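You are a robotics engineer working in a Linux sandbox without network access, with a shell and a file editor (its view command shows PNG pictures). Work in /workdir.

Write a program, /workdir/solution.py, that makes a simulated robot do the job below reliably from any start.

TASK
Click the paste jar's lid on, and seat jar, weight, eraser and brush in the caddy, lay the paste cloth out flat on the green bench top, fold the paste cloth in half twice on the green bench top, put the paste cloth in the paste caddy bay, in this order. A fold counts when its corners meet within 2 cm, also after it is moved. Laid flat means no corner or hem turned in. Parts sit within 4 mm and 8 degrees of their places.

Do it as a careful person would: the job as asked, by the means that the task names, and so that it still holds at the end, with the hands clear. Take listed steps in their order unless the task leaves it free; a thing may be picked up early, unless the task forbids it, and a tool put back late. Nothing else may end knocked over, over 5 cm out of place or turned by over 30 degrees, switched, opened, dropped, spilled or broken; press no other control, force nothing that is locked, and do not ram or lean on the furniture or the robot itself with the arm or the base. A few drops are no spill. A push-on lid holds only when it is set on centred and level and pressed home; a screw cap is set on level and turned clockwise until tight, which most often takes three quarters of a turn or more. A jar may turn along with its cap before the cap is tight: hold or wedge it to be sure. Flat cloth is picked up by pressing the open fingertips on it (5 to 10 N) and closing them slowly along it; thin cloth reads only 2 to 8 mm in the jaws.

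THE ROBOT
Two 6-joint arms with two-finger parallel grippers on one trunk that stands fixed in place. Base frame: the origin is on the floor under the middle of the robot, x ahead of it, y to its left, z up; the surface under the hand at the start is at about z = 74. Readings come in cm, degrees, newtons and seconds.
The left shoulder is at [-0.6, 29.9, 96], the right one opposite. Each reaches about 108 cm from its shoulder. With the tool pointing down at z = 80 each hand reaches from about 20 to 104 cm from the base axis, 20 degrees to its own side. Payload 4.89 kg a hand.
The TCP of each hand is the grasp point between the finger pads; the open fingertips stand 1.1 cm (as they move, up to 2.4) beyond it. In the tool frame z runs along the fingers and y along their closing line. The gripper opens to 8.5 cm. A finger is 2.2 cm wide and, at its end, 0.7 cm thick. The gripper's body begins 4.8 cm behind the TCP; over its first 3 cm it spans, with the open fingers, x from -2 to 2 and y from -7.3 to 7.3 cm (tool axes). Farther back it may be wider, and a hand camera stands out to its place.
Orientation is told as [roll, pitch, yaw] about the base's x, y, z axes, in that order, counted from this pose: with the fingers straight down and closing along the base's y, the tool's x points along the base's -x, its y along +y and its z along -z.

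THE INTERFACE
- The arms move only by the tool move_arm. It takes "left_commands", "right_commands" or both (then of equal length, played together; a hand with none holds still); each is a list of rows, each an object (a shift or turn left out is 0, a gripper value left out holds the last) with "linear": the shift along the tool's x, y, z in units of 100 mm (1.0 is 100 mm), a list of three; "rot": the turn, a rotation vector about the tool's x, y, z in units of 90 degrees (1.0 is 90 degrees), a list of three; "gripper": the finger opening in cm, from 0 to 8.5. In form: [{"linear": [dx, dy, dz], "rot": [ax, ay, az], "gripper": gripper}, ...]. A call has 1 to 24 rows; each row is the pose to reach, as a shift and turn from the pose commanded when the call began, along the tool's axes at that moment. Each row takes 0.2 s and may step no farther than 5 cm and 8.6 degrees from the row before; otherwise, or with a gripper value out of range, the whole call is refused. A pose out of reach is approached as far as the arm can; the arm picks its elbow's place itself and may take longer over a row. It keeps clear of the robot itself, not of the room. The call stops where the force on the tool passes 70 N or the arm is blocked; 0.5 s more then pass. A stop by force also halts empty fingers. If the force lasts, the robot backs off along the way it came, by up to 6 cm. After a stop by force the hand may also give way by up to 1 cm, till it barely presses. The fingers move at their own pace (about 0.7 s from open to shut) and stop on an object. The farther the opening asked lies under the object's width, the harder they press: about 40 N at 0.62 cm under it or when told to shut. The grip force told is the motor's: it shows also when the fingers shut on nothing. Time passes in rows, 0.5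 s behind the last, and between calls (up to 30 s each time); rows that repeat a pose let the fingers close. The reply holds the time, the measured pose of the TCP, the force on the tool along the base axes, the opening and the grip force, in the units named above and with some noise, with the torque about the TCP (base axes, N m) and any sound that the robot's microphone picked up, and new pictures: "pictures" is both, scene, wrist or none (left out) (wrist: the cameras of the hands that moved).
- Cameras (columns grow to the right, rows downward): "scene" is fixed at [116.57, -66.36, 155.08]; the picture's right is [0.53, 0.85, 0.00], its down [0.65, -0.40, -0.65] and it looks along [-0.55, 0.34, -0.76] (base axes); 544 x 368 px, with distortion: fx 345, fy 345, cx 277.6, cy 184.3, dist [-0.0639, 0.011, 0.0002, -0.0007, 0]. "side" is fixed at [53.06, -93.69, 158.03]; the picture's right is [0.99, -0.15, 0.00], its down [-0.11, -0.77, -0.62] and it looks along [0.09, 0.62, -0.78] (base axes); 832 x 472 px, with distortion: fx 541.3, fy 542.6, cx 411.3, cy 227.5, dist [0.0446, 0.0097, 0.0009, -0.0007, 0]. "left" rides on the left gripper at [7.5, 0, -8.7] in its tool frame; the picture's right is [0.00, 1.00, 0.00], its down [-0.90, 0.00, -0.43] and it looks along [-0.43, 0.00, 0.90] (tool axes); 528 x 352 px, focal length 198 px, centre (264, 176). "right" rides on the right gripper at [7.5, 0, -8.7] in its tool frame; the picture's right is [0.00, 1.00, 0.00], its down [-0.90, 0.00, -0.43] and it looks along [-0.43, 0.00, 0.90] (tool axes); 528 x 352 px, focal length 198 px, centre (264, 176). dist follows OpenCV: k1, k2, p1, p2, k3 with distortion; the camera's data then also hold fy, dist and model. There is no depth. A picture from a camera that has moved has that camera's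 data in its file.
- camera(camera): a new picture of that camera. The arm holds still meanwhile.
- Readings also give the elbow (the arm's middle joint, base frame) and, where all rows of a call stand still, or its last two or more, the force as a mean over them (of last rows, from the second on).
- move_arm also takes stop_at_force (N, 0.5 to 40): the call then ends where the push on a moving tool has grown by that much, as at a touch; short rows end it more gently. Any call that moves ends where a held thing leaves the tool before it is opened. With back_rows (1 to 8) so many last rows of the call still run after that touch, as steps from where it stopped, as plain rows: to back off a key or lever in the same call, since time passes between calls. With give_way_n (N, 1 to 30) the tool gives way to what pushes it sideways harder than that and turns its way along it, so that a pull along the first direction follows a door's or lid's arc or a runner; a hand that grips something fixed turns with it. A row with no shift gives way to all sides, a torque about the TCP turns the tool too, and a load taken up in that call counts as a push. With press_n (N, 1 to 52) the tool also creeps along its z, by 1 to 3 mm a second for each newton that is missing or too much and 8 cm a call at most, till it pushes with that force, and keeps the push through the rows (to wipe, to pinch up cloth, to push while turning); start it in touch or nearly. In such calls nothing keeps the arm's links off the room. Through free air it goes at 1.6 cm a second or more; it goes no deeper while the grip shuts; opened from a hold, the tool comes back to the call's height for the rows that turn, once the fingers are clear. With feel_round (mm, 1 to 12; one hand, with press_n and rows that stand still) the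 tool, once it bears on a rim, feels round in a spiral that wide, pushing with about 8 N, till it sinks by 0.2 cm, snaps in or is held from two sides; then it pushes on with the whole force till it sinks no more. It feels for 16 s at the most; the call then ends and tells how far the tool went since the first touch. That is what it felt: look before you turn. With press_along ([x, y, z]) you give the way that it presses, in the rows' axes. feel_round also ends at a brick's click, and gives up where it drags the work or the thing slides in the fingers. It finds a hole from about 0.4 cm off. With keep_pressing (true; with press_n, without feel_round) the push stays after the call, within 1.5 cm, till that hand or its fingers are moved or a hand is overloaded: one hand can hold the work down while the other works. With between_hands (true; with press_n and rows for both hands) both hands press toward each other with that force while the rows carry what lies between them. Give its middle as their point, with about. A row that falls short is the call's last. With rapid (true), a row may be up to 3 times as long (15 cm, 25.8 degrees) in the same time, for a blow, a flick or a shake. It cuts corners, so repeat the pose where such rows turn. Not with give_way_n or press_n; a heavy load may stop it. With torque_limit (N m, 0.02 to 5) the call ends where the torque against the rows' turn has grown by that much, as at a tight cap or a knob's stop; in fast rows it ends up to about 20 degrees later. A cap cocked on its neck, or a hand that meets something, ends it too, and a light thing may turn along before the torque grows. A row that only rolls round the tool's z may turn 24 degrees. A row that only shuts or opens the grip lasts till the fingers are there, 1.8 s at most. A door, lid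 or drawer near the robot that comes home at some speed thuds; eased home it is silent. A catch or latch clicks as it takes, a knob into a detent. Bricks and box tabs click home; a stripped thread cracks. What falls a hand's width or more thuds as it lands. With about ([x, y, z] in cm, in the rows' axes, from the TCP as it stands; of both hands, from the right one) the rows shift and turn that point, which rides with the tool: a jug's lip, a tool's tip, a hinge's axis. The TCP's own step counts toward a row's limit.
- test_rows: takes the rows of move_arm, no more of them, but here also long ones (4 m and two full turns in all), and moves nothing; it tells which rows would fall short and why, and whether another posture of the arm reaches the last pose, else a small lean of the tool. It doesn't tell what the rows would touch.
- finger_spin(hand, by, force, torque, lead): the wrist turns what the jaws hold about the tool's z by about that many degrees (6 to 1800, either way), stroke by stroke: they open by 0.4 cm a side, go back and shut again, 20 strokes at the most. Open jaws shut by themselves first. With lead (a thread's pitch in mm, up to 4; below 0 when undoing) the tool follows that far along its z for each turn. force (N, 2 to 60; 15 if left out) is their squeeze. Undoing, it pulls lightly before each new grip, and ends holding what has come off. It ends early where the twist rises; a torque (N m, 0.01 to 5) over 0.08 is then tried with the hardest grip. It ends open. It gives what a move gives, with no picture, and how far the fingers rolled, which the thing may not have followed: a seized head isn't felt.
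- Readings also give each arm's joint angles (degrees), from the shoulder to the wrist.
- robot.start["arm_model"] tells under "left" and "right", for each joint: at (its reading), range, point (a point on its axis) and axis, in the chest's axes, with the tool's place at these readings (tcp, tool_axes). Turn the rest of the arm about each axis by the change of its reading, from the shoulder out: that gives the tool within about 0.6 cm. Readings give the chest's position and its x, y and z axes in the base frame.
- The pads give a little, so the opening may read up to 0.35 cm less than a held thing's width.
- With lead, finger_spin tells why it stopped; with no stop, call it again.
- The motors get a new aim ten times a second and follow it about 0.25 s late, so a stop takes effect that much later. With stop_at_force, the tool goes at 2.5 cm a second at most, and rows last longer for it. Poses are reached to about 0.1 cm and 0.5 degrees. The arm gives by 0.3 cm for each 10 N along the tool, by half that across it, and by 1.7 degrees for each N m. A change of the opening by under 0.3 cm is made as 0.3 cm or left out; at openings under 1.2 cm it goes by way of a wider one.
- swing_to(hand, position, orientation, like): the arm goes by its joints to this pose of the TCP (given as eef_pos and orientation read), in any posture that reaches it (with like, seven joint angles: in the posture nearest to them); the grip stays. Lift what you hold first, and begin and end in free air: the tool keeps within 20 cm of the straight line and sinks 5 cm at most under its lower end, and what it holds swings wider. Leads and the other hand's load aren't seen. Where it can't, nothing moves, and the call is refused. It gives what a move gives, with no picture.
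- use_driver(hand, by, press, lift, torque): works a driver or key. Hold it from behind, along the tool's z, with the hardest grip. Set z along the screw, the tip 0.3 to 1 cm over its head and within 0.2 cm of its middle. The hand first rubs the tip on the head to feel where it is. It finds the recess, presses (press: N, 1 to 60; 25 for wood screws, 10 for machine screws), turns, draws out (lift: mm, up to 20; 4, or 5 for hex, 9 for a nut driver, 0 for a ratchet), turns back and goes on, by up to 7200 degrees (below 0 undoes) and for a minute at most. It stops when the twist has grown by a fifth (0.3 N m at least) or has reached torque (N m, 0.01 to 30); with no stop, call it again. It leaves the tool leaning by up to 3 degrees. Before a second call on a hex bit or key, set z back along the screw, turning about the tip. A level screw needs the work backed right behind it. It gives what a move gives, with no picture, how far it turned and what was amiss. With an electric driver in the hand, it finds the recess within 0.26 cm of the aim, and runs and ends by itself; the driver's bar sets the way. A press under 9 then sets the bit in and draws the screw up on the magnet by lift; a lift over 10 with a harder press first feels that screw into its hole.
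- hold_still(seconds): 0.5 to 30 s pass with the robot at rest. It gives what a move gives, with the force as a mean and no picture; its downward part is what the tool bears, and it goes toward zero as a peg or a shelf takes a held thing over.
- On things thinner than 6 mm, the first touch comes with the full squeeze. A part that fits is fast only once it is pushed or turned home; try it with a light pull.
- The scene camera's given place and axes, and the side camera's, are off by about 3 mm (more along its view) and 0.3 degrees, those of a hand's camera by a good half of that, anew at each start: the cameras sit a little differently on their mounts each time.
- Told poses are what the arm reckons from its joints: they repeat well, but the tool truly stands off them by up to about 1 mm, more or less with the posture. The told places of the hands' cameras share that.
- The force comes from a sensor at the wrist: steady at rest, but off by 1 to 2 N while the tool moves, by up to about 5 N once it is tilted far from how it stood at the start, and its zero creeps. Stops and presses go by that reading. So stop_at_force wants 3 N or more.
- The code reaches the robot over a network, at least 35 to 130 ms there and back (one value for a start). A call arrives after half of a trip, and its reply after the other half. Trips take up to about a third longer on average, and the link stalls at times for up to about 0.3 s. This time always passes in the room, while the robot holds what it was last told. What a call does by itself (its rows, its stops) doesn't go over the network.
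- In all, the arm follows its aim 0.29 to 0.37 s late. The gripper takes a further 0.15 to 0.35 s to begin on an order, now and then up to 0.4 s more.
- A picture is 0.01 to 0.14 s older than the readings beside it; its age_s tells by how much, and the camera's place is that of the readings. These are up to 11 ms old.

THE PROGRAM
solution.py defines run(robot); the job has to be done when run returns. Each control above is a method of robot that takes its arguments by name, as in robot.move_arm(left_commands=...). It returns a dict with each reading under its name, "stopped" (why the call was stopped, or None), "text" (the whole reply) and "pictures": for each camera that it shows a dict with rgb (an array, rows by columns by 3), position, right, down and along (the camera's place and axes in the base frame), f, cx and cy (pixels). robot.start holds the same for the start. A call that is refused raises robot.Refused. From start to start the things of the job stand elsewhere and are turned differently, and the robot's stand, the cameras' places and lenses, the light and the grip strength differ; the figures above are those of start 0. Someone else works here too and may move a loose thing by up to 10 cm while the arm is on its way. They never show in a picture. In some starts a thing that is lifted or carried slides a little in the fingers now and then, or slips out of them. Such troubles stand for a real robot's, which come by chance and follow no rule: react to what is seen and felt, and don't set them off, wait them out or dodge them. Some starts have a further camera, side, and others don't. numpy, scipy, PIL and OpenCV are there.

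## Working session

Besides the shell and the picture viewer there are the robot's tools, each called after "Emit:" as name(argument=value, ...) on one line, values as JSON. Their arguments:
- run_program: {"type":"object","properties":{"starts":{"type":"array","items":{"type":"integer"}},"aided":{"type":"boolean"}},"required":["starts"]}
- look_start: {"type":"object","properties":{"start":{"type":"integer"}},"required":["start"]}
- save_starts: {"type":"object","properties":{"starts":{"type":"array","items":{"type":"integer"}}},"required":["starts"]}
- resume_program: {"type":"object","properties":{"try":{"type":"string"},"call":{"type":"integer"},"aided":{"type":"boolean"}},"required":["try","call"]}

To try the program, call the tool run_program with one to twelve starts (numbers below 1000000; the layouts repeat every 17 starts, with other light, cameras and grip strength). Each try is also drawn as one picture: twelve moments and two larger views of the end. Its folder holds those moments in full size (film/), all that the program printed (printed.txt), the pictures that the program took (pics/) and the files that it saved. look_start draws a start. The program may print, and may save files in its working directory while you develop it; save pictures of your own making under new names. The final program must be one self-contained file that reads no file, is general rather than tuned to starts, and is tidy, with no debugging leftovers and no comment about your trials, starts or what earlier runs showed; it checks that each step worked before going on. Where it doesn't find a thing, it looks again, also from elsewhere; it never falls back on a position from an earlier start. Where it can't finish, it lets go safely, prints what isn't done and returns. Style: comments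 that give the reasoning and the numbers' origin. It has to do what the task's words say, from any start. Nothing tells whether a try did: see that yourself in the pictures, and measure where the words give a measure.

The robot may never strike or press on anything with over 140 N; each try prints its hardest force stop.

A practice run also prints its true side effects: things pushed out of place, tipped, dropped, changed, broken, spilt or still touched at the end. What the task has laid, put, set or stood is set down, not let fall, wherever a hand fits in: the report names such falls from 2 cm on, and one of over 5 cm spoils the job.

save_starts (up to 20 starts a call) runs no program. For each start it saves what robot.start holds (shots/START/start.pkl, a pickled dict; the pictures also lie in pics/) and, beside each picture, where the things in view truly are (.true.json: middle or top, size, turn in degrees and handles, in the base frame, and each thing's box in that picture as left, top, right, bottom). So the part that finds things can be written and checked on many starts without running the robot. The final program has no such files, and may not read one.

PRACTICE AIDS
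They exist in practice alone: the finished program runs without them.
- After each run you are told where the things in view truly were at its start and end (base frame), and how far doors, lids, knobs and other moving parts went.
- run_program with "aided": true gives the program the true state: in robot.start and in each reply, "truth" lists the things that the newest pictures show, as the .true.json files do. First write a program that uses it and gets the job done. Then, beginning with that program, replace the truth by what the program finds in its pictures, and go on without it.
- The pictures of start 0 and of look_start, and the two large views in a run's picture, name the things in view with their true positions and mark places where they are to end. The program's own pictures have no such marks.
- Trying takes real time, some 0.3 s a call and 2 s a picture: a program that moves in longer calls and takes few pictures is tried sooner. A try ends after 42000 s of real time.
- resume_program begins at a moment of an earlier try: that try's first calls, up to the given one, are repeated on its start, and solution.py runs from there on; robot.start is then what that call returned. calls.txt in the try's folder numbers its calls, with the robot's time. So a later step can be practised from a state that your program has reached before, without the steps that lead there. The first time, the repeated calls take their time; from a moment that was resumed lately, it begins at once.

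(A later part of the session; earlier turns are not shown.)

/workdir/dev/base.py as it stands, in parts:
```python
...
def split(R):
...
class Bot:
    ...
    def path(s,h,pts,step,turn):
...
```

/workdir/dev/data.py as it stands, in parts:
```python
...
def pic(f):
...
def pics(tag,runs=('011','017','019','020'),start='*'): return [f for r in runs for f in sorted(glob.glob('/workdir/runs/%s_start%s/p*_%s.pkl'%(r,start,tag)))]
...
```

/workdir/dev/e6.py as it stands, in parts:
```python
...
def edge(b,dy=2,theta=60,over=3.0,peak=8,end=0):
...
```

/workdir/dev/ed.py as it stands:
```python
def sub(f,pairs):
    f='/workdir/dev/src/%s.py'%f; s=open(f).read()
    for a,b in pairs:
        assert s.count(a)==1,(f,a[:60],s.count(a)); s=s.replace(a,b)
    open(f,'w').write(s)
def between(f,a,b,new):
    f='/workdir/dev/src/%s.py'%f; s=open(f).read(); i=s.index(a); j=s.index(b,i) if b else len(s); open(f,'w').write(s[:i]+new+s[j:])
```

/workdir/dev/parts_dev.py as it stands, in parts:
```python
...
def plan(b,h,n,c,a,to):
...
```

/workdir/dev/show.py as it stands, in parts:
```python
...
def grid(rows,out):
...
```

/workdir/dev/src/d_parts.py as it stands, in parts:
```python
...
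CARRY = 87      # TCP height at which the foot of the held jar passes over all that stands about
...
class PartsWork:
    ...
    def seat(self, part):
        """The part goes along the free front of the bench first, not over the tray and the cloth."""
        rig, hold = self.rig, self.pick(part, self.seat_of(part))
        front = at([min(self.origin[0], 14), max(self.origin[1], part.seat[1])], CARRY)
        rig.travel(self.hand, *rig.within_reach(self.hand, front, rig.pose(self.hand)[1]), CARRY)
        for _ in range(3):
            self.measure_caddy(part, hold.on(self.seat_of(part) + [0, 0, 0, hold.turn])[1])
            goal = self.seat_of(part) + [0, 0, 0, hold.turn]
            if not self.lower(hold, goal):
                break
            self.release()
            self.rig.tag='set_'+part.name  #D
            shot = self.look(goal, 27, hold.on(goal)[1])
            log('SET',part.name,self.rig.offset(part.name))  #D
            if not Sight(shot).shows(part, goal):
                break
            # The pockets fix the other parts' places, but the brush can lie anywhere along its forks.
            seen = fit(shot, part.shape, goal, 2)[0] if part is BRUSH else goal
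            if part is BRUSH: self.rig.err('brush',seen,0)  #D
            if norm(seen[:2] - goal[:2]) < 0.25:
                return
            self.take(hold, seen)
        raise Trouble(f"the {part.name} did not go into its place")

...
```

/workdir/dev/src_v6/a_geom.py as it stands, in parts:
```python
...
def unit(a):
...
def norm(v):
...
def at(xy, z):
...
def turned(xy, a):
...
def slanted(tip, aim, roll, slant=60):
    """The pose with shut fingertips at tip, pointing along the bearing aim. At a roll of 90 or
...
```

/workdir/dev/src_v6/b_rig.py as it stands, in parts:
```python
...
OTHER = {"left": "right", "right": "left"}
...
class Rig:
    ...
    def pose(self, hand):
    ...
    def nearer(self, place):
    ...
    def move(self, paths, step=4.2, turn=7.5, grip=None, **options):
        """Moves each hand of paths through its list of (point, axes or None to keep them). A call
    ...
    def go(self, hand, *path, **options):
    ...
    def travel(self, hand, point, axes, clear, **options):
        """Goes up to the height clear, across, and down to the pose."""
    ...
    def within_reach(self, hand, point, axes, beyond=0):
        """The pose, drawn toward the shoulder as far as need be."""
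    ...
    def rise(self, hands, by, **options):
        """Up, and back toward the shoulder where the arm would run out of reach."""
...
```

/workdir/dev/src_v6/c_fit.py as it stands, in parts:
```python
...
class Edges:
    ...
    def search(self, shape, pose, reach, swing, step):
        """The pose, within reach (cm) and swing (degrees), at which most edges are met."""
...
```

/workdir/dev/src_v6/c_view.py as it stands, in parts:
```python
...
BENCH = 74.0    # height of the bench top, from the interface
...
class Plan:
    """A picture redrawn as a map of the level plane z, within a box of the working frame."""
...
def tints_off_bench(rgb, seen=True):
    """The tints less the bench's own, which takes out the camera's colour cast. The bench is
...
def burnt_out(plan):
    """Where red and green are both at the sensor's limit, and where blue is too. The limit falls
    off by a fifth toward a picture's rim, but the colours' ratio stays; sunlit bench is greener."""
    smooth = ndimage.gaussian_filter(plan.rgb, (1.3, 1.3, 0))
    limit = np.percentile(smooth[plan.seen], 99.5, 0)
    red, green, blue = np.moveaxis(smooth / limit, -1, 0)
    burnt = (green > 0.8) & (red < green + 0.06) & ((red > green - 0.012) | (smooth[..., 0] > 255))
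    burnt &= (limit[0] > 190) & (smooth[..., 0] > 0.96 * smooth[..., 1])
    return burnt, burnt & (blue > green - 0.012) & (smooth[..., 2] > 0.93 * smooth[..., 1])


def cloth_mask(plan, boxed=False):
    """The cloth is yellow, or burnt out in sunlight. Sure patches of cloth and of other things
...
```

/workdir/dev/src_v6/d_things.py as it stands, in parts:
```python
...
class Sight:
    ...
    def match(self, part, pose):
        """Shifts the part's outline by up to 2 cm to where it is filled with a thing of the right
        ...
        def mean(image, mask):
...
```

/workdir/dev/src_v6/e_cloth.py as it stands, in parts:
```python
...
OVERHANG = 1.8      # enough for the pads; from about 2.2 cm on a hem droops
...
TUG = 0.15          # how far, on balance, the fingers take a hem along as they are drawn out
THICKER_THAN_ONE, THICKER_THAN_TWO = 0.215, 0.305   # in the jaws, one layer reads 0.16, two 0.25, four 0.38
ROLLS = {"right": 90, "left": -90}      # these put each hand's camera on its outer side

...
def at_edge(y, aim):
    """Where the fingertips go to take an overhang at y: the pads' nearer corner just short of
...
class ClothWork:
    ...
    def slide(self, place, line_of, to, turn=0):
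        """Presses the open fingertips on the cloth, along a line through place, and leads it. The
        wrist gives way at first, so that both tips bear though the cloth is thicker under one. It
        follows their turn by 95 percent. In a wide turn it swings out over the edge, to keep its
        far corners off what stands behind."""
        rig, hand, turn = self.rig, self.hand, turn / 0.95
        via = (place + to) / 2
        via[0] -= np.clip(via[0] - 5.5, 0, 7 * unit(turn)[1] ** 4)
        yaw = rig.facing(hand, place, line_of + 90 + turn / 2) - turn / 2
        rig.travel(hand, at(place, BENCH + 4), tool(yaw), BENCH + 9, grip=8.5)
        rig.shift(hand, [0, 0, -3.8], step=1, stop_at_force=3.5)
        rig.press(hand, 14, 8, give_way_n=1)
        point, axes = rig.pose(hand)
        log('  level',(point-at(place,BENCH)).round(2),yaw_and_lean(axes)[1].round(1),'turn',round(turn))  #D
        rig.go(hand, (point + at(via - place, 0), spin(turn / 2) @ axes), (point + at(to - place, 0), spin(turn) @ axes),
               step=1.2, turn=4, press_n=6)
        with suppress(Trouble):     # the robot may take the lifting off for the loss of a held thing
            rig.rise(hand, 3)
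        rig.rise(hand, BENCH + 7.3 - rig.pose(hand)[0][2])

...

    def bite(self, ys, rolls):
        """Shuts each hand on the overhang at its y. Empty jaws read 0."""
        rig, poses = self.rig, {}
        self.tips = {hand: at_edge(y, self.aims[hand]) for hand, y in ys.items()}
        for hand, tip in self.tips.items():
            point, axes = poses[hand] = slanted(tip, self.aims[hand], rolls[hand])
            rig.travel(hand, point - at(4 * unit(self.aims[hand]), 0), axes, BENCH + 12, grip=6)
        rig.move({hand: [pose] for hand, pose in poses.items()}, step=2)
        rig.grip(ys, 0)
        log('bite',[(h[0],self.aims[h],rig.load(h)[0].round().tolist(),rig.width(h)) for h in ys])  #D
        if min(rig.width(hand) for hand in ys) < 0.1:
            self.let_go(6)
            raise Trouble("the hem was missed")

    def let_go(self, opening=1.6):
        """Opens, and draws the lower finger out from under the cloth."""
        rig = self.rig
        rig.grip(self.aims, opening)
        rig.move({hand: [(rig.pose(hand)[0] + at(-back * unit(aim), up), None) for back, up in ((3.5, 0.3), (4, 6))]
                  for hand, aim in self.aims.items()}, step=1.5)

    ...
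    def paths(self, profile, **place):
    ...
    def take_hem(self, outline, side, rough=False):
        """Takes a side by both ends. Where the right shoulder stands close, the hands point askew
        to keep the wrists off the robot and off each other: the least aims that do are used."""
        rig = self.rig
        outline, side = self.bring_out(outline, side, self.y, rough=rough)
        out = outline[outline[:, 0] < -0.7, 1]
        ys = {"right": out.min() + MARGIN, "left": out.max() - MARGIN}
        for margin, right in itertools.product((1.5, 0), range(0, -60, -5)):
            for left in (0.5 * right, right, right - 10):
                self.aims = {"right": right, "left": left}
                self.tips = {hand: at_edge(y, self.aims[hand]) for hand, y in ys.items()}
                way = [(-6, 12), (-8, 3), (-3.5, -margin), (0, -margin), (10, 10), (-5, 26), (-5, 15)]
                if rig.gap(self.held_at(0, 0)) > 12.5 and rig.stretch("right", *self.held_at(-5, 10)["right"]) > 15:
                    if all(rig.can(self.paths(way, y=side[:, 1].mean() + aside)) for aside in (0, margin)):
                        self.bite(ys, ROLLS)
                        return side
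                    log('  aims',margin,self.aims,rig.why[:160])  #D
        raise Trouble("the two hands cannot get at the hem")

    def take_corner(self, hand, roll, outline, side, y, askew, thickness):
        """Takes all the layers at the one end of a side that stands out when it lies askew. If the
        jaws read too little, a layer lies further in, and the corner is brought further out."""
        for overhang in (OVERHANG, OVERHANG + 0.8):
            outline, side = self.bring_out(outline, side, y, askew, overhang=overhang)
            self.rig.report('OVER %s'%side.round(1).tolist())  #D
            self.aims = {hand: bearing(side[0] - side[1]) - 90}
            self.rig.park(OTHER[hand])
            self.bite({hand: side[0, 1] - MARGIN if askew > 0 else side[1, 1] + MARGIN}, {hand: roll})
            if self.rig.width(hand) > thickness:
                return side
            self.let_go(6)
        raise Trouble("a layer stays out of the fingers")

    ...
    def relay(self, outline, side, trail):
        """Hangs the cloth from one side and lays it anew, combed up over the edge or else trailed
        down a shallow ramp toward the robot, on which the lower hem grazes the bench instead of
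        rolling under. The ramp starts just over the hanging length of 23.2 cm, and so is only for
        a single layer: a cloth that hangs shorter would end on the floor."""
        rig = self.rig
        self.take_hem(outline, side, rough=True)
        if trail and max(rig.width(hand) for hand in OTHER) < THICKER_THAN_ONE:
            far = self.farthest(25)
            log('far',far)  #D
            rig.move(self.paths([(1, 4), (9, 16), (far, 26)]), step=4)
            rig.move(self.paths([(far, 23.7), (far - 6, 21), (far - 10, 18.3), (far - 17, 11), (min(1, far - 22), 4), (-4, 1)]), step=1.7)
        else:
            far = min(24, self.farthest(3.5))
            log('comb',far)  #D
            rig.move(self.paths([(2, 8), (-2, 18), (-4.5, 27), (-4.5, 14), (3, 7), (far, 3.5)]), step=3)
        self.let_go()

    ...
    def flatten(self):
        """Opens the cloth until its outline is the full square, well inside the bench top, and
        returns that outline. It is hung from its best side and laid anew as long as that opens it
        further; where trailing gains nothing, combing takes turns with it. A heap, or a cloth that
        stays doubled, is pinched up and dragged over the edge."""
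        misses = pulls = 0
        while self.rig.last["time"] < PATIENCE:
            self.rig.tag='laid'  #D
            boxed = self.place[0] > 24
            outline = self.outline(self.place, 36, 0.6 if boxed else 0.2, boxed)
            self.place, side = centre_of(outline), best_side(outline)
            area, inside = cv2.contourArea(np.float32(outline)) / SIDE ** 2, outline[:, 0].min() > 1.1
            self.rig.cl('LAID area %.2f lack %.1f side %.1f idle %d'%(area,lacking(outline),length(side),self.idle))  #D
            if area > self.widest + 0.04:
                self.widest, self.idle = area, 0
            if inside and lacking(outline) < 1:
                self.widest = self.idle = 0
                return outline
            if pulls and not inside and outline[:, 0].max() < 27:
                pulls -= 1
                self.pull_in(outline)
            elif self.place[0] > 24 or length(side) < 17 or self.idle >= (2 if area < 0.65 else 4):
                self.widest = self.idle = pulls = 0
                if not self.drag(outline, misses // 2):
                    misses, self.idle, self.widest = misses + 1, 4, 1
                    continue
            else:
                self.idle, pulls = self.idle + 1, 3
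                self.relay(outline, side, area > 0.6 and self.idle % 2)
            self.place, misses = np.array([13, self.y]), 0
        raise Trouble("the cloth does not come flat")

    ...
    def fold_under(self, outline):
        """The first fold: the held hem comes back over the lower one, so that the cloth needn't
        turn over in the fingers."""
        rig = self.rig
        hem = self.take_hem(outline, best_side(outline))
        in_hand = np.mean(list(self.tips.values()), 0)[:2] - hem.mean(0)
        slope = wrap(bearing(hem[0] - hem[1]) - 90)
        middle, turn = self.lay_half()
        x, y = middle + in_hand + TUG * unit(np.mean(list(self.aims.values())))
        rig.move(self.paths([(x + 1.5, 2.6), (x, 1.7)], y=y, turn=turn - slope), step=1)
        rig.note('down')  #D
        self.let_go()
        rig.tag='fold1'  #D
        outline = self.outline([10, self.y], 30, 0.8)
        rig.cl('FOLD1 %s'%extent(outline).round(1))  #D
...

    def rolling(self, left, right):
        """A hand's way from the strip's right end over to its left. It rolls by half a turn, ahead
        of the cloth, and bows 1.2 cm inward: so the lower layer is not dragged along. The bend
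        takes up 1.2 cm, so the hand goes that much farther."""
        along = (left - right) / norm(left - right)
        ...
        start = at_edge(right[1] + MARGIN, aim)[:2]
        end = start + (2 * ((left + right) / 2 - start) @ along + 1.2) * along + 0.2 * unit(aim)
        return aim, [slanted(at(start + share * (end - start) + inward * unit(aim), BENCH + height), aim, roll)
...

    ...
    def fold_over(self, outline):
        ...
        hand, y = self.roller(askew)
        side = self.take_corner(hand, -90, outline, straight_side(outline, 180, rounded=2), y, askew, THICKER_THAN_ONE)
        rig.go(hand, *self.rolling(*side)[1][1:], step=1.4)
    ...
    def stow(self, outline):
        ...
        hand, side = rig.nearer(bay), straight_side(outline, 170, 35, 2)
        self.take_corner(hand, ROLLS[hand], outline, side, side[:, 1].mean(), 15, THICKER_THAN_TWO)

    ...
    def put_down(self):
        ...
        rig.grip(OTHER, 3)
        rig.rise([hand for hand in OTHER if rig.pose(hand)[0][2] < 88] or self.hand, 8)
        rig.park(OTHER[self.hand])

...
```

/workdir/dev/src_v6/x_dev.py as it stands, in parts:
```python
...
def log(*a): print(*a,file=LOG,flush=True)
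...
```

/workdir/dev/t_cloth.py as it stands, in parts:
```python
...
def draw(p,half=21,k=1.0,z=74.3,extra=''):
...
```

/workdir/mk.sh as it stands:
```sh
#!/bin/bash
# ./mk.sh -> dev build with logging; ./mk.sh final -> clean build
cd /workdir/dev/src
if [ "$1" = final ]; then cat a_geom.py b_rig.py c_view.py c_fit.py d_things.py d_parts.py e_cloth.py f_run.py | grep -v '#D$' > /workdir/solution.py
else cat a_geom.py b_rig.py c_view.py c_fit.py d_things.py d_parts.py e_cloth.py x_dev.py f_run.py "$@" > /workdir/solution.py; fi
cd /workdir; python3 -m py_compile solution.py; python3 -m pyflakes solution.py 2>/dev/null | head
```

```bash
cd /workdir; cat dev/t_seq.py | head -20; grep -n "^LAID\|^out\|level\|TROUBLE" runs/033_start440/log.txt | sed -n '14,48p' | sed -E 's/ \| .*\]\]//; s/  level.*turn/ turn/; s/LAID area/L/' | cut -c1-75 | paste - - | cut -c1-160
```

```text
import sys; sys.path.insert(0,'dev')
from t_cloth import *
F=[f for a in sys.argv[3:] for s,lo,hi in [a.split(':')] for f in sorted(sum([pics(t,[sys.argv[1]],s) for t in sys.argv[2].split(',')],[]))[int(lo):int(hi)]]
grid(chunks([draw(pic(f),18,float(os.environ.get('K',1.1))) for f in F],8),'dev/m1.png')
53:out True [[-1.5, -21.8], [-2.0, -47.4]] 0.5 4.2	56:L 0.81 lack 8.2 side 26.2 idle 1 0.89 0.6
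57: turn 105	58:out False [[20.2, -23.9], [8.7, -26.1]] 0.79 0.8
59:TROUBLE the cloth does not slide as it should	60:L 0.67 lack 10.0 side 22.6 idle 1 0.79 0.8
61: turn -102	62:out False [[-0.9, -27.9], [2.8, -47.0]] 0.66 2.4
63: turn -12	64:out False [[1.0, -26.0], [1.8, -45.2]] 0.66 2.3
65: turn -2	66:out True [[-1.4, -25.4], [-1.6, -45.0]] 0.7 2.6
69:L 0.83 lack 8.0 side 26.2 idle 2 0.9 3.7	70: turn -105
71:out False [[1.3, -28.6], [2.8, -48.2]] 0.79 2.6	72: turn -5
73:out True [[-2.7, -21.7], [-1.5, -45.1]] 0.81 2.1	74: turn -3
75:out False [[1.3, -27.2], [1.0, -46.4]] 0.81 2.0	76: turn 1
77:out True [[-2.0, -20.6], [-1.5, -45.0]] 0.81 2.0	80:L 0.85 lack 2.9 side 23.4 idle 3 0.84 0.7
81: turn 0	82:L 0.97 lack 6.4 side 25.8 idle 3 1.0 0.8
83: turn -94	84:out False [[1.6, -36.9], [2.3, -48.1]] 0.91 2.9
85:TROUBLE the cloth does not slide as it should	86:L 0.85 lack 10.1 side 25.9 idle 1 0.91 2.9
87: turn 105	88:out False [[18.2, -22.2], [8.3, -25.7]] 0.77 2.6
89:TROUBLE the cloth does not slide as it should	90:L 0.65 lack 10.3 side 21.8 idle 2 0.77 2.6
91: turn -87	92:out False [[2.3, -32.1], [2.2, -46.3]] 0.72 2.7
93:TROUBLE the cloth does not slide as it should	
```

```bash
cd /workdir; cat > /tmp/v.py <<'EOF'
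import sys; sys.path.insert(0,'dev')
from t_cloth import *
import glob
F=sorted(glob.glob('runs/033_start440/p*laid*')+glob.glob('runs/033_start440/p*_out*'))
F=[f for f in F if pic(f)['open']>0.75][:24:3]
ims=[draw(pic(f),18,1.0) for f in F]
raw=[cv2.resize(pic(f)['rgb'][:220,150:370,::-1].copy(),(ims[0].shape[1],ims[0].shape[0])) for f in F]
grid([ims,raw],'dev/m1.png'); print([f[-13:] for f in F])
EOF
python3 /tmp/v.py
```

```text
['p052_laid.pkl', 'p058_laid.pkl', '/p061_out.pkl', 'p064_laid.pkl', '/p067_out.pkl', '/p073_out.pkl']
```

View /workdir/dev/m1.png

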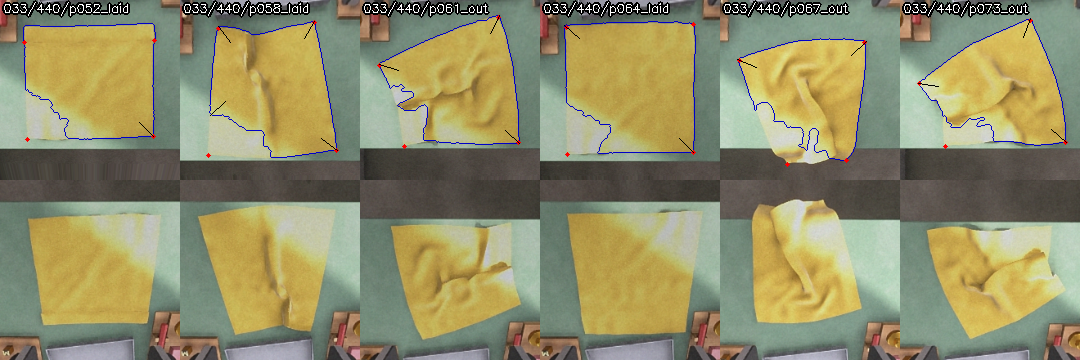

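```bash
cd /workdir; cat > /tmp/v.py <<'EOF'
import sys; sys.path.insert(0,'dev')
from t_cloth import *
p=pic('runs/033_start440/p064_laid.pkl'); plan=Plan(p,(-6,-65),(34,-5),74.2)
sm=ndimage.gaussian_filter(plan.rgb,(1.3,1.3,0)); lim=np.percentile(sm[plan.seen],99.5,0); print('limit',lim.round(), p['corners'].round(1).tolist())
r,b,l=tints_off_bench(plan.rgb,plan.seen); bu,wh=burnt_out(plan)
for n,(x,y) in dict(c1=(3,-25),c2=(5,-24),c3=(7,-25),c4=(10,-26),c5=(3,-30),c6=(15,-35),b1=(3,-19),b2=(8,-19),b3=(0.7,-27),b4=(15,-19),b5=(10,-55)).items():
    i,j=int((x+6)*5),int((y+65)*5); print(n,sm[i,j].round(),(sm[i,j]/lim).round(3),np.round([r[i,j],b[i,j],l[i,j]],2),bu[i,j],wh[i,j])
EOF
python3 /tmp/v.py; cat dev/t_mask.py
```

```text
limit [194. 190. 177.] [[27.4, -47.3, 74.6], [2.0, -47.6, 74.1], [1.6, -22.3, 74.2], [27.2, -21.9, 74.1]]
c1 [185. 187. 171.] [0.951 0.983 0.966] [0.16 0.03 0.35] False False
c2 [186. 188. 179.] [0.956 0.986 1.012] [0.16 0.08 0.35] False False
c3 [187. 188. 167.] [0.963 0.986 0.947] [0.17 0.01 0.35] False False
c4 [188. 189. 123.] [0.968 0.992 0.699] [ 0.17 -0.3   0.35] False False
c5 [183. 185. 120.] [0.943 0.974 0.678] [ 0.16 -0.33  0.34] False False
c6 [186. 158.  73.] [0.957 0.829 0.412] [ 0.34 -0.65  0.18] False False
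b1 [169. 187. 172.] [0.873 0.98  0.976] [0.08 0.04 0.35] False False
b2 [168. 187. 170.] [0.864 0.984 0.965] [0.06 0.03 0.35] False False
b3 [147. 167. 146.] [0.759 0.879 0.828] [ 0.04 -0.01  0.29] False False
b4 [138. 164. 144.] [0.712 0.863 0.814] [-0.   -0.01  0.22] False False
b5 [105. 125. 112.] [0.542 0.659 0.633] [-0.    0.01 -0.05] False False
"""regression of cloth_mask: area against the true open share, true corners against the mask"""
import sys; sys.path.insert(0,'dev')
from t_cloth import *
from multiprocessing import Pool
def one(f):
    p=pic(f); C=p['corners']; c=C.mean(0)
    if c[0]>25 or C[:,2].min()<68 or C[:,2].max()>79: return None
    u=project(p,C)
    if u[:,1].min()<8 or u[:,1].max()>215 or u[:,0].min()<5 or u[:,0].max()>523: return None
    t=np.array([p['position'][0]+6,p['position'][1]])
    pl=Plan(p,(max(-6,t[0]-24),t[1]-30),t+[20,30],74.2); m=cloth_mask(pl)
    if not m.any(): return f,0,p['open'],9
    o=pl.outline(m); a=cv2.contourArea(np.float32(o))/625
    d=max(-cv2.pointPolygonTest(np.float32(o),tuple(on_level(p,project(p,q),74.2)),True) for q in C if q[2]>73.3) if C[:,2].max()>73.3 else 0
    return f,a,p['open'],d
if __name__=='__main__':
    F=[f for t in('laid','out','fold1','fold2') for f in pics(t,sys.argv[1].split(','))]
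    R=[r for r in Pool(8).map(one,F) if r]; old=pickle.load(open('/tmp/mask_old.pkl','rb')) if os.path.exists('/tmp/mask_old.pkl') else {}
    bad=[r for r in R if abs(r[1]-1.07*r[2])>.11 or r[3]>1.0]
    import collections
    print(len(R),'bad',len(bad),dict(collections.Counter(r[0].split('runs/')[1].split('/')[0].replace('_start','/') for r in bad)))
    if len(sys.argv)>2 and sys.argv[2]=='save': pickle.dump({r[0]:r for r in R},open('/tmp/mask_old.pkl','wb'))
    if len(sys.argv)>2 and sys.argv[2]=='diff': bad=[r for r in R if r[0] in old and abs(r[1]-old[r[0]][1])>.012]; print('changed',len(bad))
    bad=bad[::max(1,-(-len(bad)//32))]
    if bad: grid(chunks([draw(pic(r[0]),19,1.0,extra=' %.2f/%.2f'%(r[1],r[2])) for r in bad],8),'dev/m1.png')
```

```bash
cd /workdir; cp dev/src/c_view.py /tmp/c_view.orig; python3 dev/t_mask.py 021,022,026,028,032,033 save; for v in "0.025 190" "0.04 190" "0.04 165" "0.06 165"; do set -- $v; sed -e "s/(red > green - 0.012)/(red > green - $1)/; s/limit\[0\] > 190/limit[0] > $2/" /tmp/c_view.orig > dev/src/c_view.py; echo -n "$v: "; python3 dev/t_mask.py 021,022,026,028,032,033; done; cp /tmp/c_view.orig dev/src/c_view.py
```

```text
1256 bad 88 {'021/15': 1, '022/215': 2, '026/213': 1, '026/304': 21, '026/309': 7, '026/317': 24, '028/402': 8, '033/440': 18, '033/442': 3, '028/403': 1, '028/409': 1, '032/431': 1}
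0.025 190: 1256 bad 75 {'021/15': 1, '022/215': 1, '026/213': 1, '026/304': 19, '026/309': 10, '026/317': 25, '028/402': 8, '033/440': 7, '028/403': 1, '028/409': 1, '032/431': 1}
0.04 190: 1256 bad 83 {'021/15': 1, '022/215': 2, '026/213': 1, '026/304': 22, '026/309': 19, '026/317': 25, '028/402': 8, '033/440': 2, '026/215': 1, '028/403': 1, '032/431': 1}
0.04 165: 1256 bad 82 {'021/15': 1, '022/215': 2, '026/213': 1, '026/304': 22, '026/309': 19, '026/317': 25, '028/402': 8, '026/215': 1, '028/403': 1, '032/431': 1, '033/440': 1}
0.06 165: 1256 bad 86 {'021/15': 1, '022/215': 4, '026/213': 1, '026/215': 2, '026/304': 22, '026/309': 20, '026/317': 25, '028/402': 8, '028/403': 1, '032/431': 1, '033/440': 1}
```

```bash
cd /workdir; sed -e "s/(red > green - 0.012)/(red > green - 0.04)/; s/limit\[0\] > 190/limit[0] > 165/" /tmp/c_view.orig > dev/src/c_view.py; python3 dev/t_mask.py 028,032,033; python3 - <<'EOF'
import cv2,subprocess,numpy as np
a=cv2.imread('dev/m1.png')
import sys; sys.path.insert(0,'dev')
from t_cloth import *
F=sorted(pics('laid',['026'],'309')+pics('out',['026'],'309'))[2::3][:8]
grid([[draw(pic(f),19,1.0) for f in F]],'dev/m1.png'); b=cv2.imread('dev/m1.png'); w=max(a.shape[1],b.shape[1])
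cv2.imwrite('dev/m1.png',np.vstack([np.pad(x,((0,0),(0,w-x.shape[1]),(0,0))) for x in (a,b)]))
EOF
```

```text
657 bad 11 {'028/402': 8, '028/403': 1, '032/431': 1, '033/440': 1}
```

View /workdir/dev/m1.png

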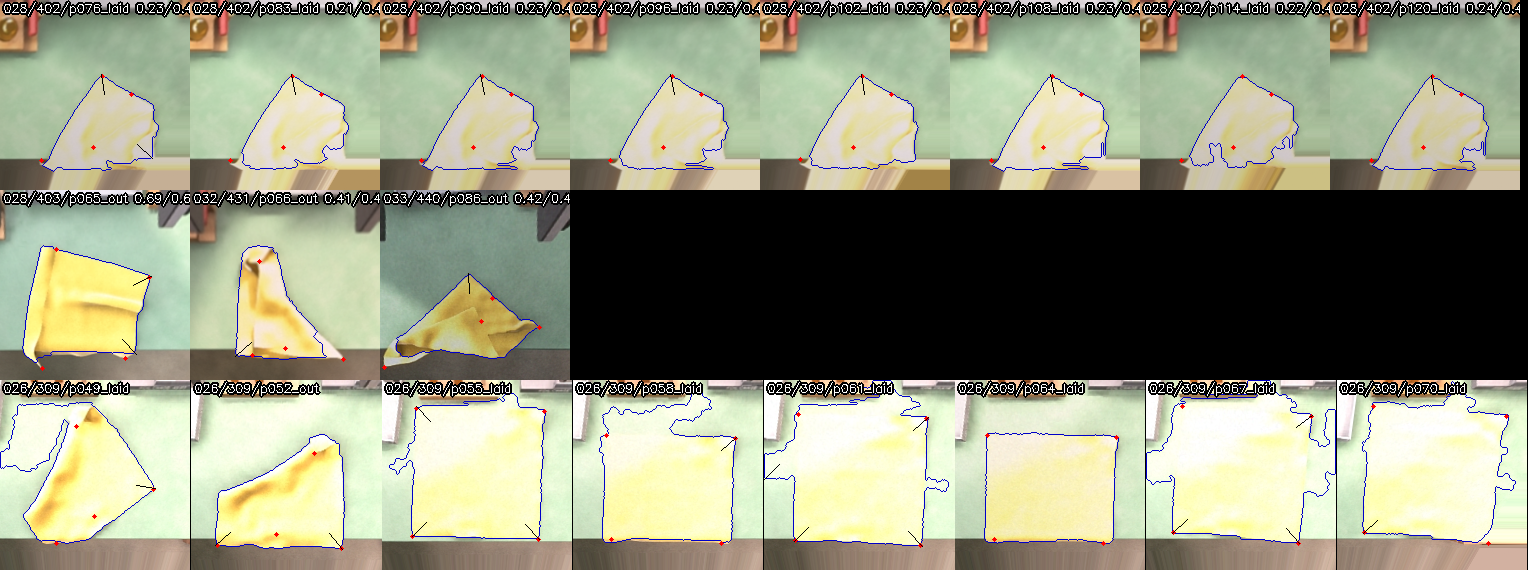

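```bash
cd /workdir; cp /tmp/c_view.orig dev/src/c_view.py; python3 - <<'EOF'
import sys; sys.path.insert(0,'dev')
from ed import *
between('c_view','def burnt_out(','def cloth_mask(','''def burnt_out(plan):
    """Where red and green are both at the sensor's limit, and where blue is too. The limit falls
    off by a fifth toward a picture's rim, but the colours' ratio stays, so that is taken from
    where green is at its highest. Sunlit bench is greener."""
    smooth = ndimage.gaussian_filter(plan.rgb, (1.3, 1.3, 0))
    limit = np.percentile(smooth[plan.seen], 99.5, 0)
    red, green, blue = np.moveaxis(smooth / limit, -1, 0)
    ratio = np.clip(np.percentile((red / green)[plan.seen & (green > 0.98)], 80), 0.96, 1)
    burnt = (green > 0.8) & (red < green + 0.06) & ((red > ratio * green - 0.012) | (smooth[..., 0] > 255))
    burnt &= (limit[0] > 165) & (smooth[..., 0] > 0.96 * smooth[..., 1])
    return burnt, burnt & (blue > green - 0.012) & (smooth[..., 2] > 0.93 * smooth[..., 1])


''')
EOF
python3 dev/t_mask.py 021,022,026,028,032,033; cp dev/src/c_view.py /tmp/c2; sed -i 's/(green > 0.98)\], 80)/(green > 0.98)], 60)/' dev/src/c_view.py;  python3 dev/t_mask.py 021,022,026,028,032,033; cp /tmp/c2 dev/src/c_view.py
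```

```text
1256 bad 68 {'021/15': 1, '022/215': 2, '026/213': 1, '026/304': 21, '026/309': 7, '026/317': 24, '028/402': 8, '028/403': 1, '028/409': 1, '032/431': 1, '033/440': 1}
1256 bad 68 {'021/15': 1, '022/215': 1, '026/213': 1, '026/304': 21, '026/309': 7, '026/317': 25, '028/402': 8, '028/403': 1, '028/409': 1, '032/431': 1, '033/440': 1}
```

```bash
cd /workdir; cat > dev/t_f2.py <<'EOF'
import glob,re,sys,numpy as np
np.set_printoptions(suppress=True,precision=1,linewidth=170,legacy='1.25')
def C(l):
    s=l.split('|')[1]; c=np.array([[float(x) for x in r.split()] for r in re.findall(r'\[([-\d. ]+)\]',s[s.index('[['):])])
    m=re.match(r'\s*\S+ \[\s*(\S+)\s+(\S+?)\s*\] \[\[',s)
    return c+([float(m[1]),float(m[2]),0] if m else 0)
A=[]
for f in sorted(sum([glob.glob('runs/%s_*/log.txt'%r) for r in sys.argv[1].split(',')],[])):
    L=open(f).read().split('\n'); i=max([k for k,l in enumerate(L) if l.startswith('FOLD2')],default=None)
    if i is None: continue
    last=lambda t:[l for l in L[:i+1] if l.startswith(t)][-1]
    z=C(last('down')); o=np.argsort(-z[:,2]); top,bot=o[:2],o[2:]; top=top[np.argsort(z[top,1])]; bot=bot[np.argsort(z[bot,1])]
    k=[bot[1],top[1],top[0],bot[0]]; ov,ar,f2=C(last('OVER'))[k],C(last('arcend'))[k],C(L[i])[k]
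    ref=ov[:2,:2].mean(0); row=[ar[2:,:2].mean(0)-ref, f2[2,:2]-ar[2,:2], f2[3,:2]-ar[3,:2], f2[:2,:2].mean(0)-ref, f2[2:,:2].mean(0)-f2[:2,:2].mean(0)]; A.append(row)
    ext=re.search(r'FOLD2 \[(.*?)\] \| (\S+)',L[i])
    if len(sys.argv)>2 and float(ext[2])<float(sys.argv[2]): continue
    print(f[14:17],re.sub(r'\s+',' ','end%s inner%s outer%s low%s miss%s'%tuple(row)).replace('[ ','['),ext[1],ext[2],'out',ov[2:,0].round(1),last('bite')[8],last('bite')[-6:-2])
print(np.mean(A,0).round(2).tolist(),'\n',np.std(A,0).round(2).tolist())
EOF
python3 dev/t_f2.py 032,033
```

```text
420 end[0.6 1.5] inner[-0.8 0.1] outer[-0.5 0. ] low[0.8 1. ] miss[-0.8 0.5] 13.6 13.9 1.5 out [-1.6 -1.6] l 0.24
421 end[0.8 1.4] inner[-0.7 -0.6] outer[-0.6 -0.6] low[0.6 1.1] miss[-0.4 -0.3] 12.8 14.2 1.0 out [-1.2 -1.5] l 0.25
422 end[0.7 1.2] inner[0.1 0.3] outer[-0.4 -0.3] low[0.8 1.5] miss[-0.2 -0.2] 13.3 13.5 0.7 out [-1.5 -1.6] l 0.25
423 end[0.8 1.3] inner[0.6 0.7] outer[-0.3 0. ] low[1. 1.8] miss[0. -0.1] 13.2 13.5 0.5 out [-1.8 -1.6] l 0.23
424 end[0.7 1.2] inner[0.3 0.5] outer[-0.1 -0.2] low[0.9 1.3] miss[-0.1 0.1] 13.2 13.6 0.5 out [-1.6 -1.8] l 0.22
425 end[0.9 1.2] inner[-0.3 -0.1] outer[-0.3 0. ] low[1.2 1.5] miss[-0.7 -0.4] 13.3 14.  1.7 out [-1.5 -1.8] l 0.25
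426 end[0.9 1.1] inner[0.1 0.5] outer[-0.5 0.1] low[0.7 1.2] miss[0. 0.1] 13.3 13.5 0.5 out [-2.  -1.5] l 0.24
427 end[0.8 1.2] inner[0.5 -0.3] outer[-0.2 -1.1] low[0.8 0.9] miss[0.2 -0.3] 13.2 13.6 0.7 out [-1.8 -1.6] l 0.25
428 end[0.8 1.1] inner[0.1 0.6] outer[-0.8 -0.1] low[0.8 1.3] miss[-0.4 0.1] 13.3 13.7 0.7 out [-1.7 -1.4] l 0.24
429 end[0.6 1.6] inner[-0.2 0.2] outer[-0.1 0.1] low[0.8 1.1] miss[-0.3 0.7] 13.7 13.9 1.1 out [-1.6 -1.4] l 0.24
430 end[1. 1.4] inner[-0.1 0.4] outer[-0.2 -0.2] low[0.7 1.6] miss[0.1 -0.1] 13.2 13.4 0.5 out [-1.4 -1.6] l 0.24
431 end[0.8 1.5] inner[0.4 0.3] outer[0. -0.2] low[0.4 0.6] miss[0.6 1. ] 13.8 14.1 1.4 out [-1.4 -1.6] l 0.24
432 end[0.8 1.3] inner[-0.1 0.5] outer[-0.5 -0.1] low[0.8 1.8] miss[-0.3 -0.3] 13.3 13.7 0.5 out [-1.5 -1.7] l 0.25
433 end[0.9 1. ] inner[0.1 0.3] outer[-0.5 0. ] low[0.9 1.8] miss[-0.2 -0.6] 13.2 13.6 0.9 out [-1.3 -1. ] l 0.24
434 end[1.1 1.2] inner[0.1 0.4] outer[-0.6 -0.1] low[0.9 1.2] miss[0. 0.1] 13.3 13.4 0.5 out [-1.6 -1.4] l 0.25
435 end[-0.1 2. ] inner[0.1 0.3] outer[-0.2 -0. ] low[1. 2.1] miss[-1.2 0. ] 13.4 13.8 2.0 out [-1.2 -1.3] l 0.24
436 end[1.1 1.2] inner[-0.7 0.3] outer[-0.6 0. ] low[1. 1.6] miss[-0.6 -0.3] 13.1 13.7 1.0 out [-1.5 -1.6] l 0.22
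437 end[0.5 1.3] inner[-0.5 0.3] outer[-0.3 -0.3] low[0.4 0.9] miss[-0.3 0.4] 13.3 13.7 0.8 out [-1.6 -1.7] l 0.23
438 end[0.6 1.5] inner[-0.4 0.2] outer[-0.2 0.1] low[0.9 1.4] miss[-0.6 0.3] 13.5 13.8 1.1 out [-1.6 -1.4] l 0.23
441 end[0.8 1.1] inner[-0.5 0.4] outer[-0.5 0. ] low[1.2 1.6] miss[-0.8 -0.4] 13.2 13.8 1.1 out [-1.5 -1.2] l 0.25
443 end[0.8 1.5] inner[-1. -0.] outer[-0.6 -0.4] low[1.2 2. ] miss[-1.3 -0.8] 13.5 13.9 2.2 out [-1.5 -1.3] l 0.22
[[0.75, 1.31], [-0.14, 0.25], [-0.38, -0.16], [0.85, 1.38], [-0.35, -0.02]] 
 [[0.25, 0.22], [0.43, 0.3], [0.21, 0.27], [0.23, 0.37], [0.45, 0.42]]
```

```bash
cd /workdir; for d in runs/03[23]_start*; do s=${d##*start}; echo -n "$((s%17)):$s "; grep "^bite.*'r'.*'l'" $d/log.txt | sed -E "s/bite \[\('r', (\S+), .*'l', (\S+), .*/\1\/\2/" | tr '\n' ' '; echo -n " m0:$(grep -c 'aims 0 ' $d/log.txt) n:$(grep -c 'NOTE.*short' $d/log.txt)"; echo; done | sort -n | cut -c1-110; grep "aims" runs/033_start442/log.txt | head -6 | cut -c1-150
```

```text
0:425 -35/-35 -40/-40 -45/-22.5 -40/-50  m0:0 n:0
0:442 -40/-40 -45/-22.5 -45/-22.5 -45/-22.5 -40/-20.0 -45/-22.5 -45/-22.5 -45/-22.5 -45/-22.5  m0:0 n:6
1:426 0/0.0 0/0.0 0/0.0  m0:0 n:0
1:443 0/0.0 0/0.0 0/0.0  m0:0 n:0
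2:427 0/0.0 0/0.0 0/0.0  m0:0 n:0
3:428 0/0.0 0/0.0 0/0.0  m0:0 n:0
4:429 -25/-12.5 -25/-12.5  m0:0 n:0
5:430 -40/-20.0 -40/-20.0  m0:0 n:0
6:431 -15/-15 -25/-12.5 -25/-12.5  m0:0 n:0
7:432 -15/-7.5 -15/-7.5 -15/-7.5  m0:0 n:0
8:433 -25/-12.5 -25/-12.5  m0:0 n:0
9:434 -30/-15.0 -30/-15.0  m0:0 n:0
10:435 0/0.0 -40/-50 -40/-50 -40/-50 -40/-50  m0:0 n:0
11:436 0/0.0 0/0.0 0/0.0  m0:0 n:0
12:420 -40/-20.0 -40/-40  m0:0 n:0
12:437 -40/-20.0 -40/-20.0  m0:0 n:0
13:421 -25/-12.5 -25/-12.5 -20/-10.0 -25/-12.5 -25/-12.5 -20/-30 -25/-12.5 -25/-12.5 -25/-12.5  m0:0 n:0
13:438 -25/-12.5 -25/-12.5  m0:0 n:0
14:422 -40/-20.0 -40/-20.0  m0:0 n:0
14:439  m0:0 n:0
15:423 0/0.0 0/0.0 0/0.0 0/0.0  m0:0 n:0
15:440 0/0.0 0/0.0 0/0.0 0/0.0 0/0.0 0/0.0  m0:0 n:0
16:424 -25/-12.5 -25/-12.5 -25/-12.5 -25/-12.5  m0:0 n:0
16:441 -25/-12.5 -25/-12.5  m0:0 n:0
  aims 1.5 {'right': -40, 'left': -20.0} right hand would fall short: row 7, 8 (row 7: the arm would meet the robot's body; short by 3.6 cm and 0.0 de
  aims 1.5 {'right': -40, 'left': -40} right hand would fall short: row 8, 9 (row 8: the arm would meet the robot's body; short by 3.1 cm and 0.0 degr
  aims 1.5 {'right': -40, 'left': -50} right hand would fall short: row 8 (row 8: the arm would meet the robot's body; short by 2.8 cm and 0.0 degrees
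  aims 1.5 {'right': -40, 'left': -20.0} right hand would fall short: row 7, 8 (row 7: the arm would meet the robot's body; short by 3.1 cm and 0.0 de
  aims 1.5 {'right': -40, 'left': -40} right hand would fall short: row 8 (row 8: the arm would meet the robot's body; short by 2.2 cm and 0.0 degrees
  aims 1.5 {'right': -40, 'left': -50} right hand would fall short: row 8 (row 8: the arm would meet the robot's body; short by 1.8 cm and 0.0 degrees
```

```bash
cd /workdir; grep "^frame" runs/033_start435/log.txt; grep "aims" runs/033_start435/log.txt | sed -n '1p;4p;9p;16p;22p' | cut -c1-200; for s in 401 ; do grep -c aims runs/028_start$s/log.txt; done; grep -h "^frame" runs/033_start436/log.txt runs/033_start442/log.txt runs/033_start437/log.txt; grep -h "^bite.*'r'.*'l'" runs/028_start401/log.txt | cut -c1-90
```

```text
frame [0.1  0.41] 0.11 [-52.  -8.] [-52. -92.]
  aims 1.5 {'right': 0, 'left': 0.0} left hand would fall short: row 5 (row 5: the arm would meet the robot's body; short by 0.7 cm and 0.0 degrees; another posture of the arm reaches the last pose
  aims 1.5 {'right': -5, 'left': -2.5} left hand would fall short: row 5 (row 5: the arm would meet the robot's body; short by 3.3 cm and 0.0 degrees; another posture of the arm reaches the last pose
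  aims 1.5 {'right': -10, 'left': -20} left hand would fall short: row 5, 6 (row 5: the arm would meet the robot's body; short by 7.1 cm and 0.0 degrees; another posture of the arm reaches the last p
  aims 1.5 {'right': -25, 'left': -12.5} left hand would fall short: row 5, 6 (row 5: the arm would meet the robot's body; short by 5.8 cm and 0.0 degrees; another posture of the arm reaches the last 
  aims 1.5 {'right': -35, 'left': -17.5} left hand would fall short: row 5, 6 (row 5: the arm would meet the robot's body; short by 6.6 cm and 0.0 degrees; another posture of the arm reaches the last 
0
frame [ 0.07 -0.47] 0.08 [-57.  -4.] [-57. -88.]
frame [-0.01 -0.22] -0.19 [-83.  -1.] [-24. -61.]
frame [-0.   -0.31] -0.09 [-83.  -1.] [-24. -61.]
bite [('r', 0, [-0.0, 4.0, 2.0], 0.24), ('l', 0.0, [0.0, -0.0, 2.0], 0.24)]
bite [('r', 0, [-1.0, 5.0, 0.0], 0.16), ('l', 0.0, [-0.0, -0.0, 2.0], 0.19)]
bite [('r', 0, [-1.0, 4.0, 1.0], 0.16), ('l', 0.0, [-0.0, -0.0, 0.0], 0.16)]
```

```bash
cd /workdir; cat > /tmp/e.py <<'EOF'
import sys; sys.path.insert(0,'dev')
from ed import *
sub('e_cloth',[
('''THICKER_THAN_ONE, THICKER_THAN_TWO = 0.215, 0.305   # in the jaws, one layer reads 0.16, two 0.25, four 0.38
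''','''THICKER_THAN = {1: 0.215, 2: 0.305, 3: 0.35}    # in the jaws, one to four layers read 0.16, 0.24, 0.32, 0.4
'''),
('''        rig, poses = self.rig, {}
        self.tips = {hand: at_edge(y, self.aims[hand]) for hand, y in ys.items()}
        for hand, tip in self.tips.items():
            point, axes = poses[hand] = slanted(tip, self.aims[hand], rolls[hand])
            rig.travel(hand, point - at(4 * unit(self.aims[hand]), 0), axes, BENCH + 12, grip=6)
        rig.move({hand: [pose] for hand, pose in poses.items()}, step=2)
''','''        rig, paths = self.rig, {}
        self.tips = {hand: at_edge(y, self.aims[hand]) for hand, y in ys.items()}
        for hand, tip in self.tips.items():
            point, axes = slanted(tip, self.aims[hand], rolls[hand])
            paths[hand] = [(point - at(4 * self.ahead(), 0), axes), (point, axes)]
            rig.travel(hand, point + at(-4 * self.ahead(), 10), axes, BENCH + 12, grip=6)
        rig.move(paths, step=2)
'''),
('''    def bite(self, ys, rolls):''','''    def ahead(self):
        """The way in to a hem. Both hands take the same, so that the arms come no nearer."""
        return unit(np.mean(list(self.aims.values())))

    def bite(self, ys, rolls):'''),
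('''        rig.move({hand: [(rig.pose(hand)[0] + at(-back * unit(aim), up), None) for back, up in ((3.5, 0.3), (4, 6))]
                  for hand, aim in self.aims.items()}, step=1.5)''',
'''        rig.move({hand: [(rig.pose(hand)[0] + at(-back * self.ahead(), up), None) for back, up in ((3.5, 0.3), (4, 6))]
                  for hand in self.aims}, step=1.5)'''),
('''TUG * unit(np.mean(list(self.aims.values())))''','''TUG * self.ahead()'''),
('''        """Takes a side by both ends. Where the right shoulder stands close, the hands point askew
        to keep the wrists off the robot and off each other: the least aims that do are used."""''',
'''        """Takes a side by both ends. Where a shoulder stands close, the hands point askew to keep
        the wrists off the robot and off each other: the least aims that do, with a margin if any
        is to be had, are used."""'''),
('''itertools.product((1.5, 0), range(0, -60, -5)):''','''itertools.product((1.5, 0.7, 0), sorted(range(-55, 20, 5), key=abs)):'''),
('''                self.tips = {hand: at_edge(y, self.aims[hand]) for hand, y in ys.items()}
                way =''','''                self.tips = {"right": at_edge(ys["right"] + margin / 3, right), "left": at_edge(ys["left"] - margin / 3, left)}
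                way ='''),
('''    def take_corner(self, hand, roll, outline, side, y, askew, thickness):''','''    def take_corner(self, hand, roll, outline, side, y, askew, layers):'''),
('''        jaws read too little, a layer lies further in, and the corner is brought further out."""
        for overhang in (OVERHANG, OVERHANG + 0.8):''','''        jaws read too little, a layer lies further in, and the corner is brought further out. The
        innermost of four is then held well enough by the others."""
        for overhang, least in ((OVERHANG, layers), (OVERHANG + 0.8, min(layers, 3))):'''),
('''> thickness:''','''> THICKER_THAN[least - 1]:'''),
('''< THICKER_THAN_ONE:''','''< THICKER_THAN[1]:'''),
('''y, askew, THICKER_THAN_ONE)''','''y, askew, 2)'''),
('''15, THICKER_THAN_TWO)''','''15, 4)'''),
('''area > 0.6 and self.idle % 2)''','''0.6 < area < 1 and self.idle % 2)'''),
('''further; where trailing gains nothing, combing takes turns with it. A heap, or a cloth that
        stays doubled, is pinched up and dragged over the edge."""''','''further. Trailing opens wide folds, combing a tucked corner, and they take turns where
        nothing is gained. A heap, or a cloth that stays doubled, is dragged over the edge."""'''),
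('''* along + 0.2 * unit(aim)''','''* along + 0.55 * unit(aim)'''),
('''of the cloth, and bows 1.2 cm inward: so the lower layer is not dragged along. The bend
        takes up 1.2 cm, so the hand goes that much farther."""''','''of the cloth, and bows 1.2 cm inward: so the lower layer is dragged along the least. It still
        gives way by 1.2 cm along the strip and 0.55 cm inward, so the hand ends that much farther."""'''),
('''        rig.rise([hand for hand in OTHER if rig.pose(hand)[0][2] < 88] or self.hand, 8)
''','''        for hand, apart in (("left", 3), ("right", -3)):
            point, axes = rig.pose(hand)
            if point[2] < 88:
                with suppress(Trouble):
                    rig.go(hand, rig.within_reach(hand, point + [0, apart, 8], axes))
''')])
sub('f_run',[('''            tidy()
''','''            with suppress(Trouble):
                tidy()
''')])
sub('d_parts',[('''        """The part goes along the free front of the bench first, not over the tray and the cloth."""
''','''        """The part goes along the free strip of the bench, 16 cm in: away from the edge, and not
        over the tray and the cloth."""
'''),
('''        front = at([min(self.origin[0], 14), max(self.origin[1], part.seat[1])], CARRY)
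        rig.travel(self.hand, *rig.within_reach(self.hand, front, rig.pose(self.hand)[1]), CARRY)
''','''        here, axes = rig.pose(self.hand)
        way = here[:2], (16, here[1]), (16, max(here[1], part.seat[1]))
        rig.go(self.hand, *[rig.within_reach(self.hand, at(place, CARRY), axes) for place in way])
'''),
('''            if norm(seen[:2] - goal[:2]) < 0.25:''','''            if np.all(np.abs(turned(seen[:2] - goal[:2], -goal[3])) < [0.25, 0.5]):''')])
EOF
python3 /tmp/e.py; ./mk.sh; python3 dev/dry.py 0 10 11 7 2>&1 | grep -v "|" | tail -12 | cut -c1-120; grep -n "0.36\|width" dev/dry.py | head -5 | cut -c1-200
```

```text
0 [-84.  -0.] [-25. -60.] time 440 calls 312 pics 66
   out right short -14.8 [-4.0, -45.0, 87.0] 
   out left gap -7.7 [-6.0, -44.0, 86.0] ('w3', 'upper')
10 [-52.  -9.] [-52. -93.] time 435 calls 380 pics 66
11 [-58.  -4.] [-57. -88.] time 436 calls 381 pics 66
   close_eraser left wall 17.4 [16.0, 9.0, 87.0] 
7 [-83. -16.] [-24. -76.] time 445 calls 320 pics 66
21:                if 'gripper' in r: s.o[h+'_grip_width']=r['gripper'] or s.shut
49:    def take2(s,hold,pose): r.shut=hold.width; take(s,hold,pose); r.shut=.36
```

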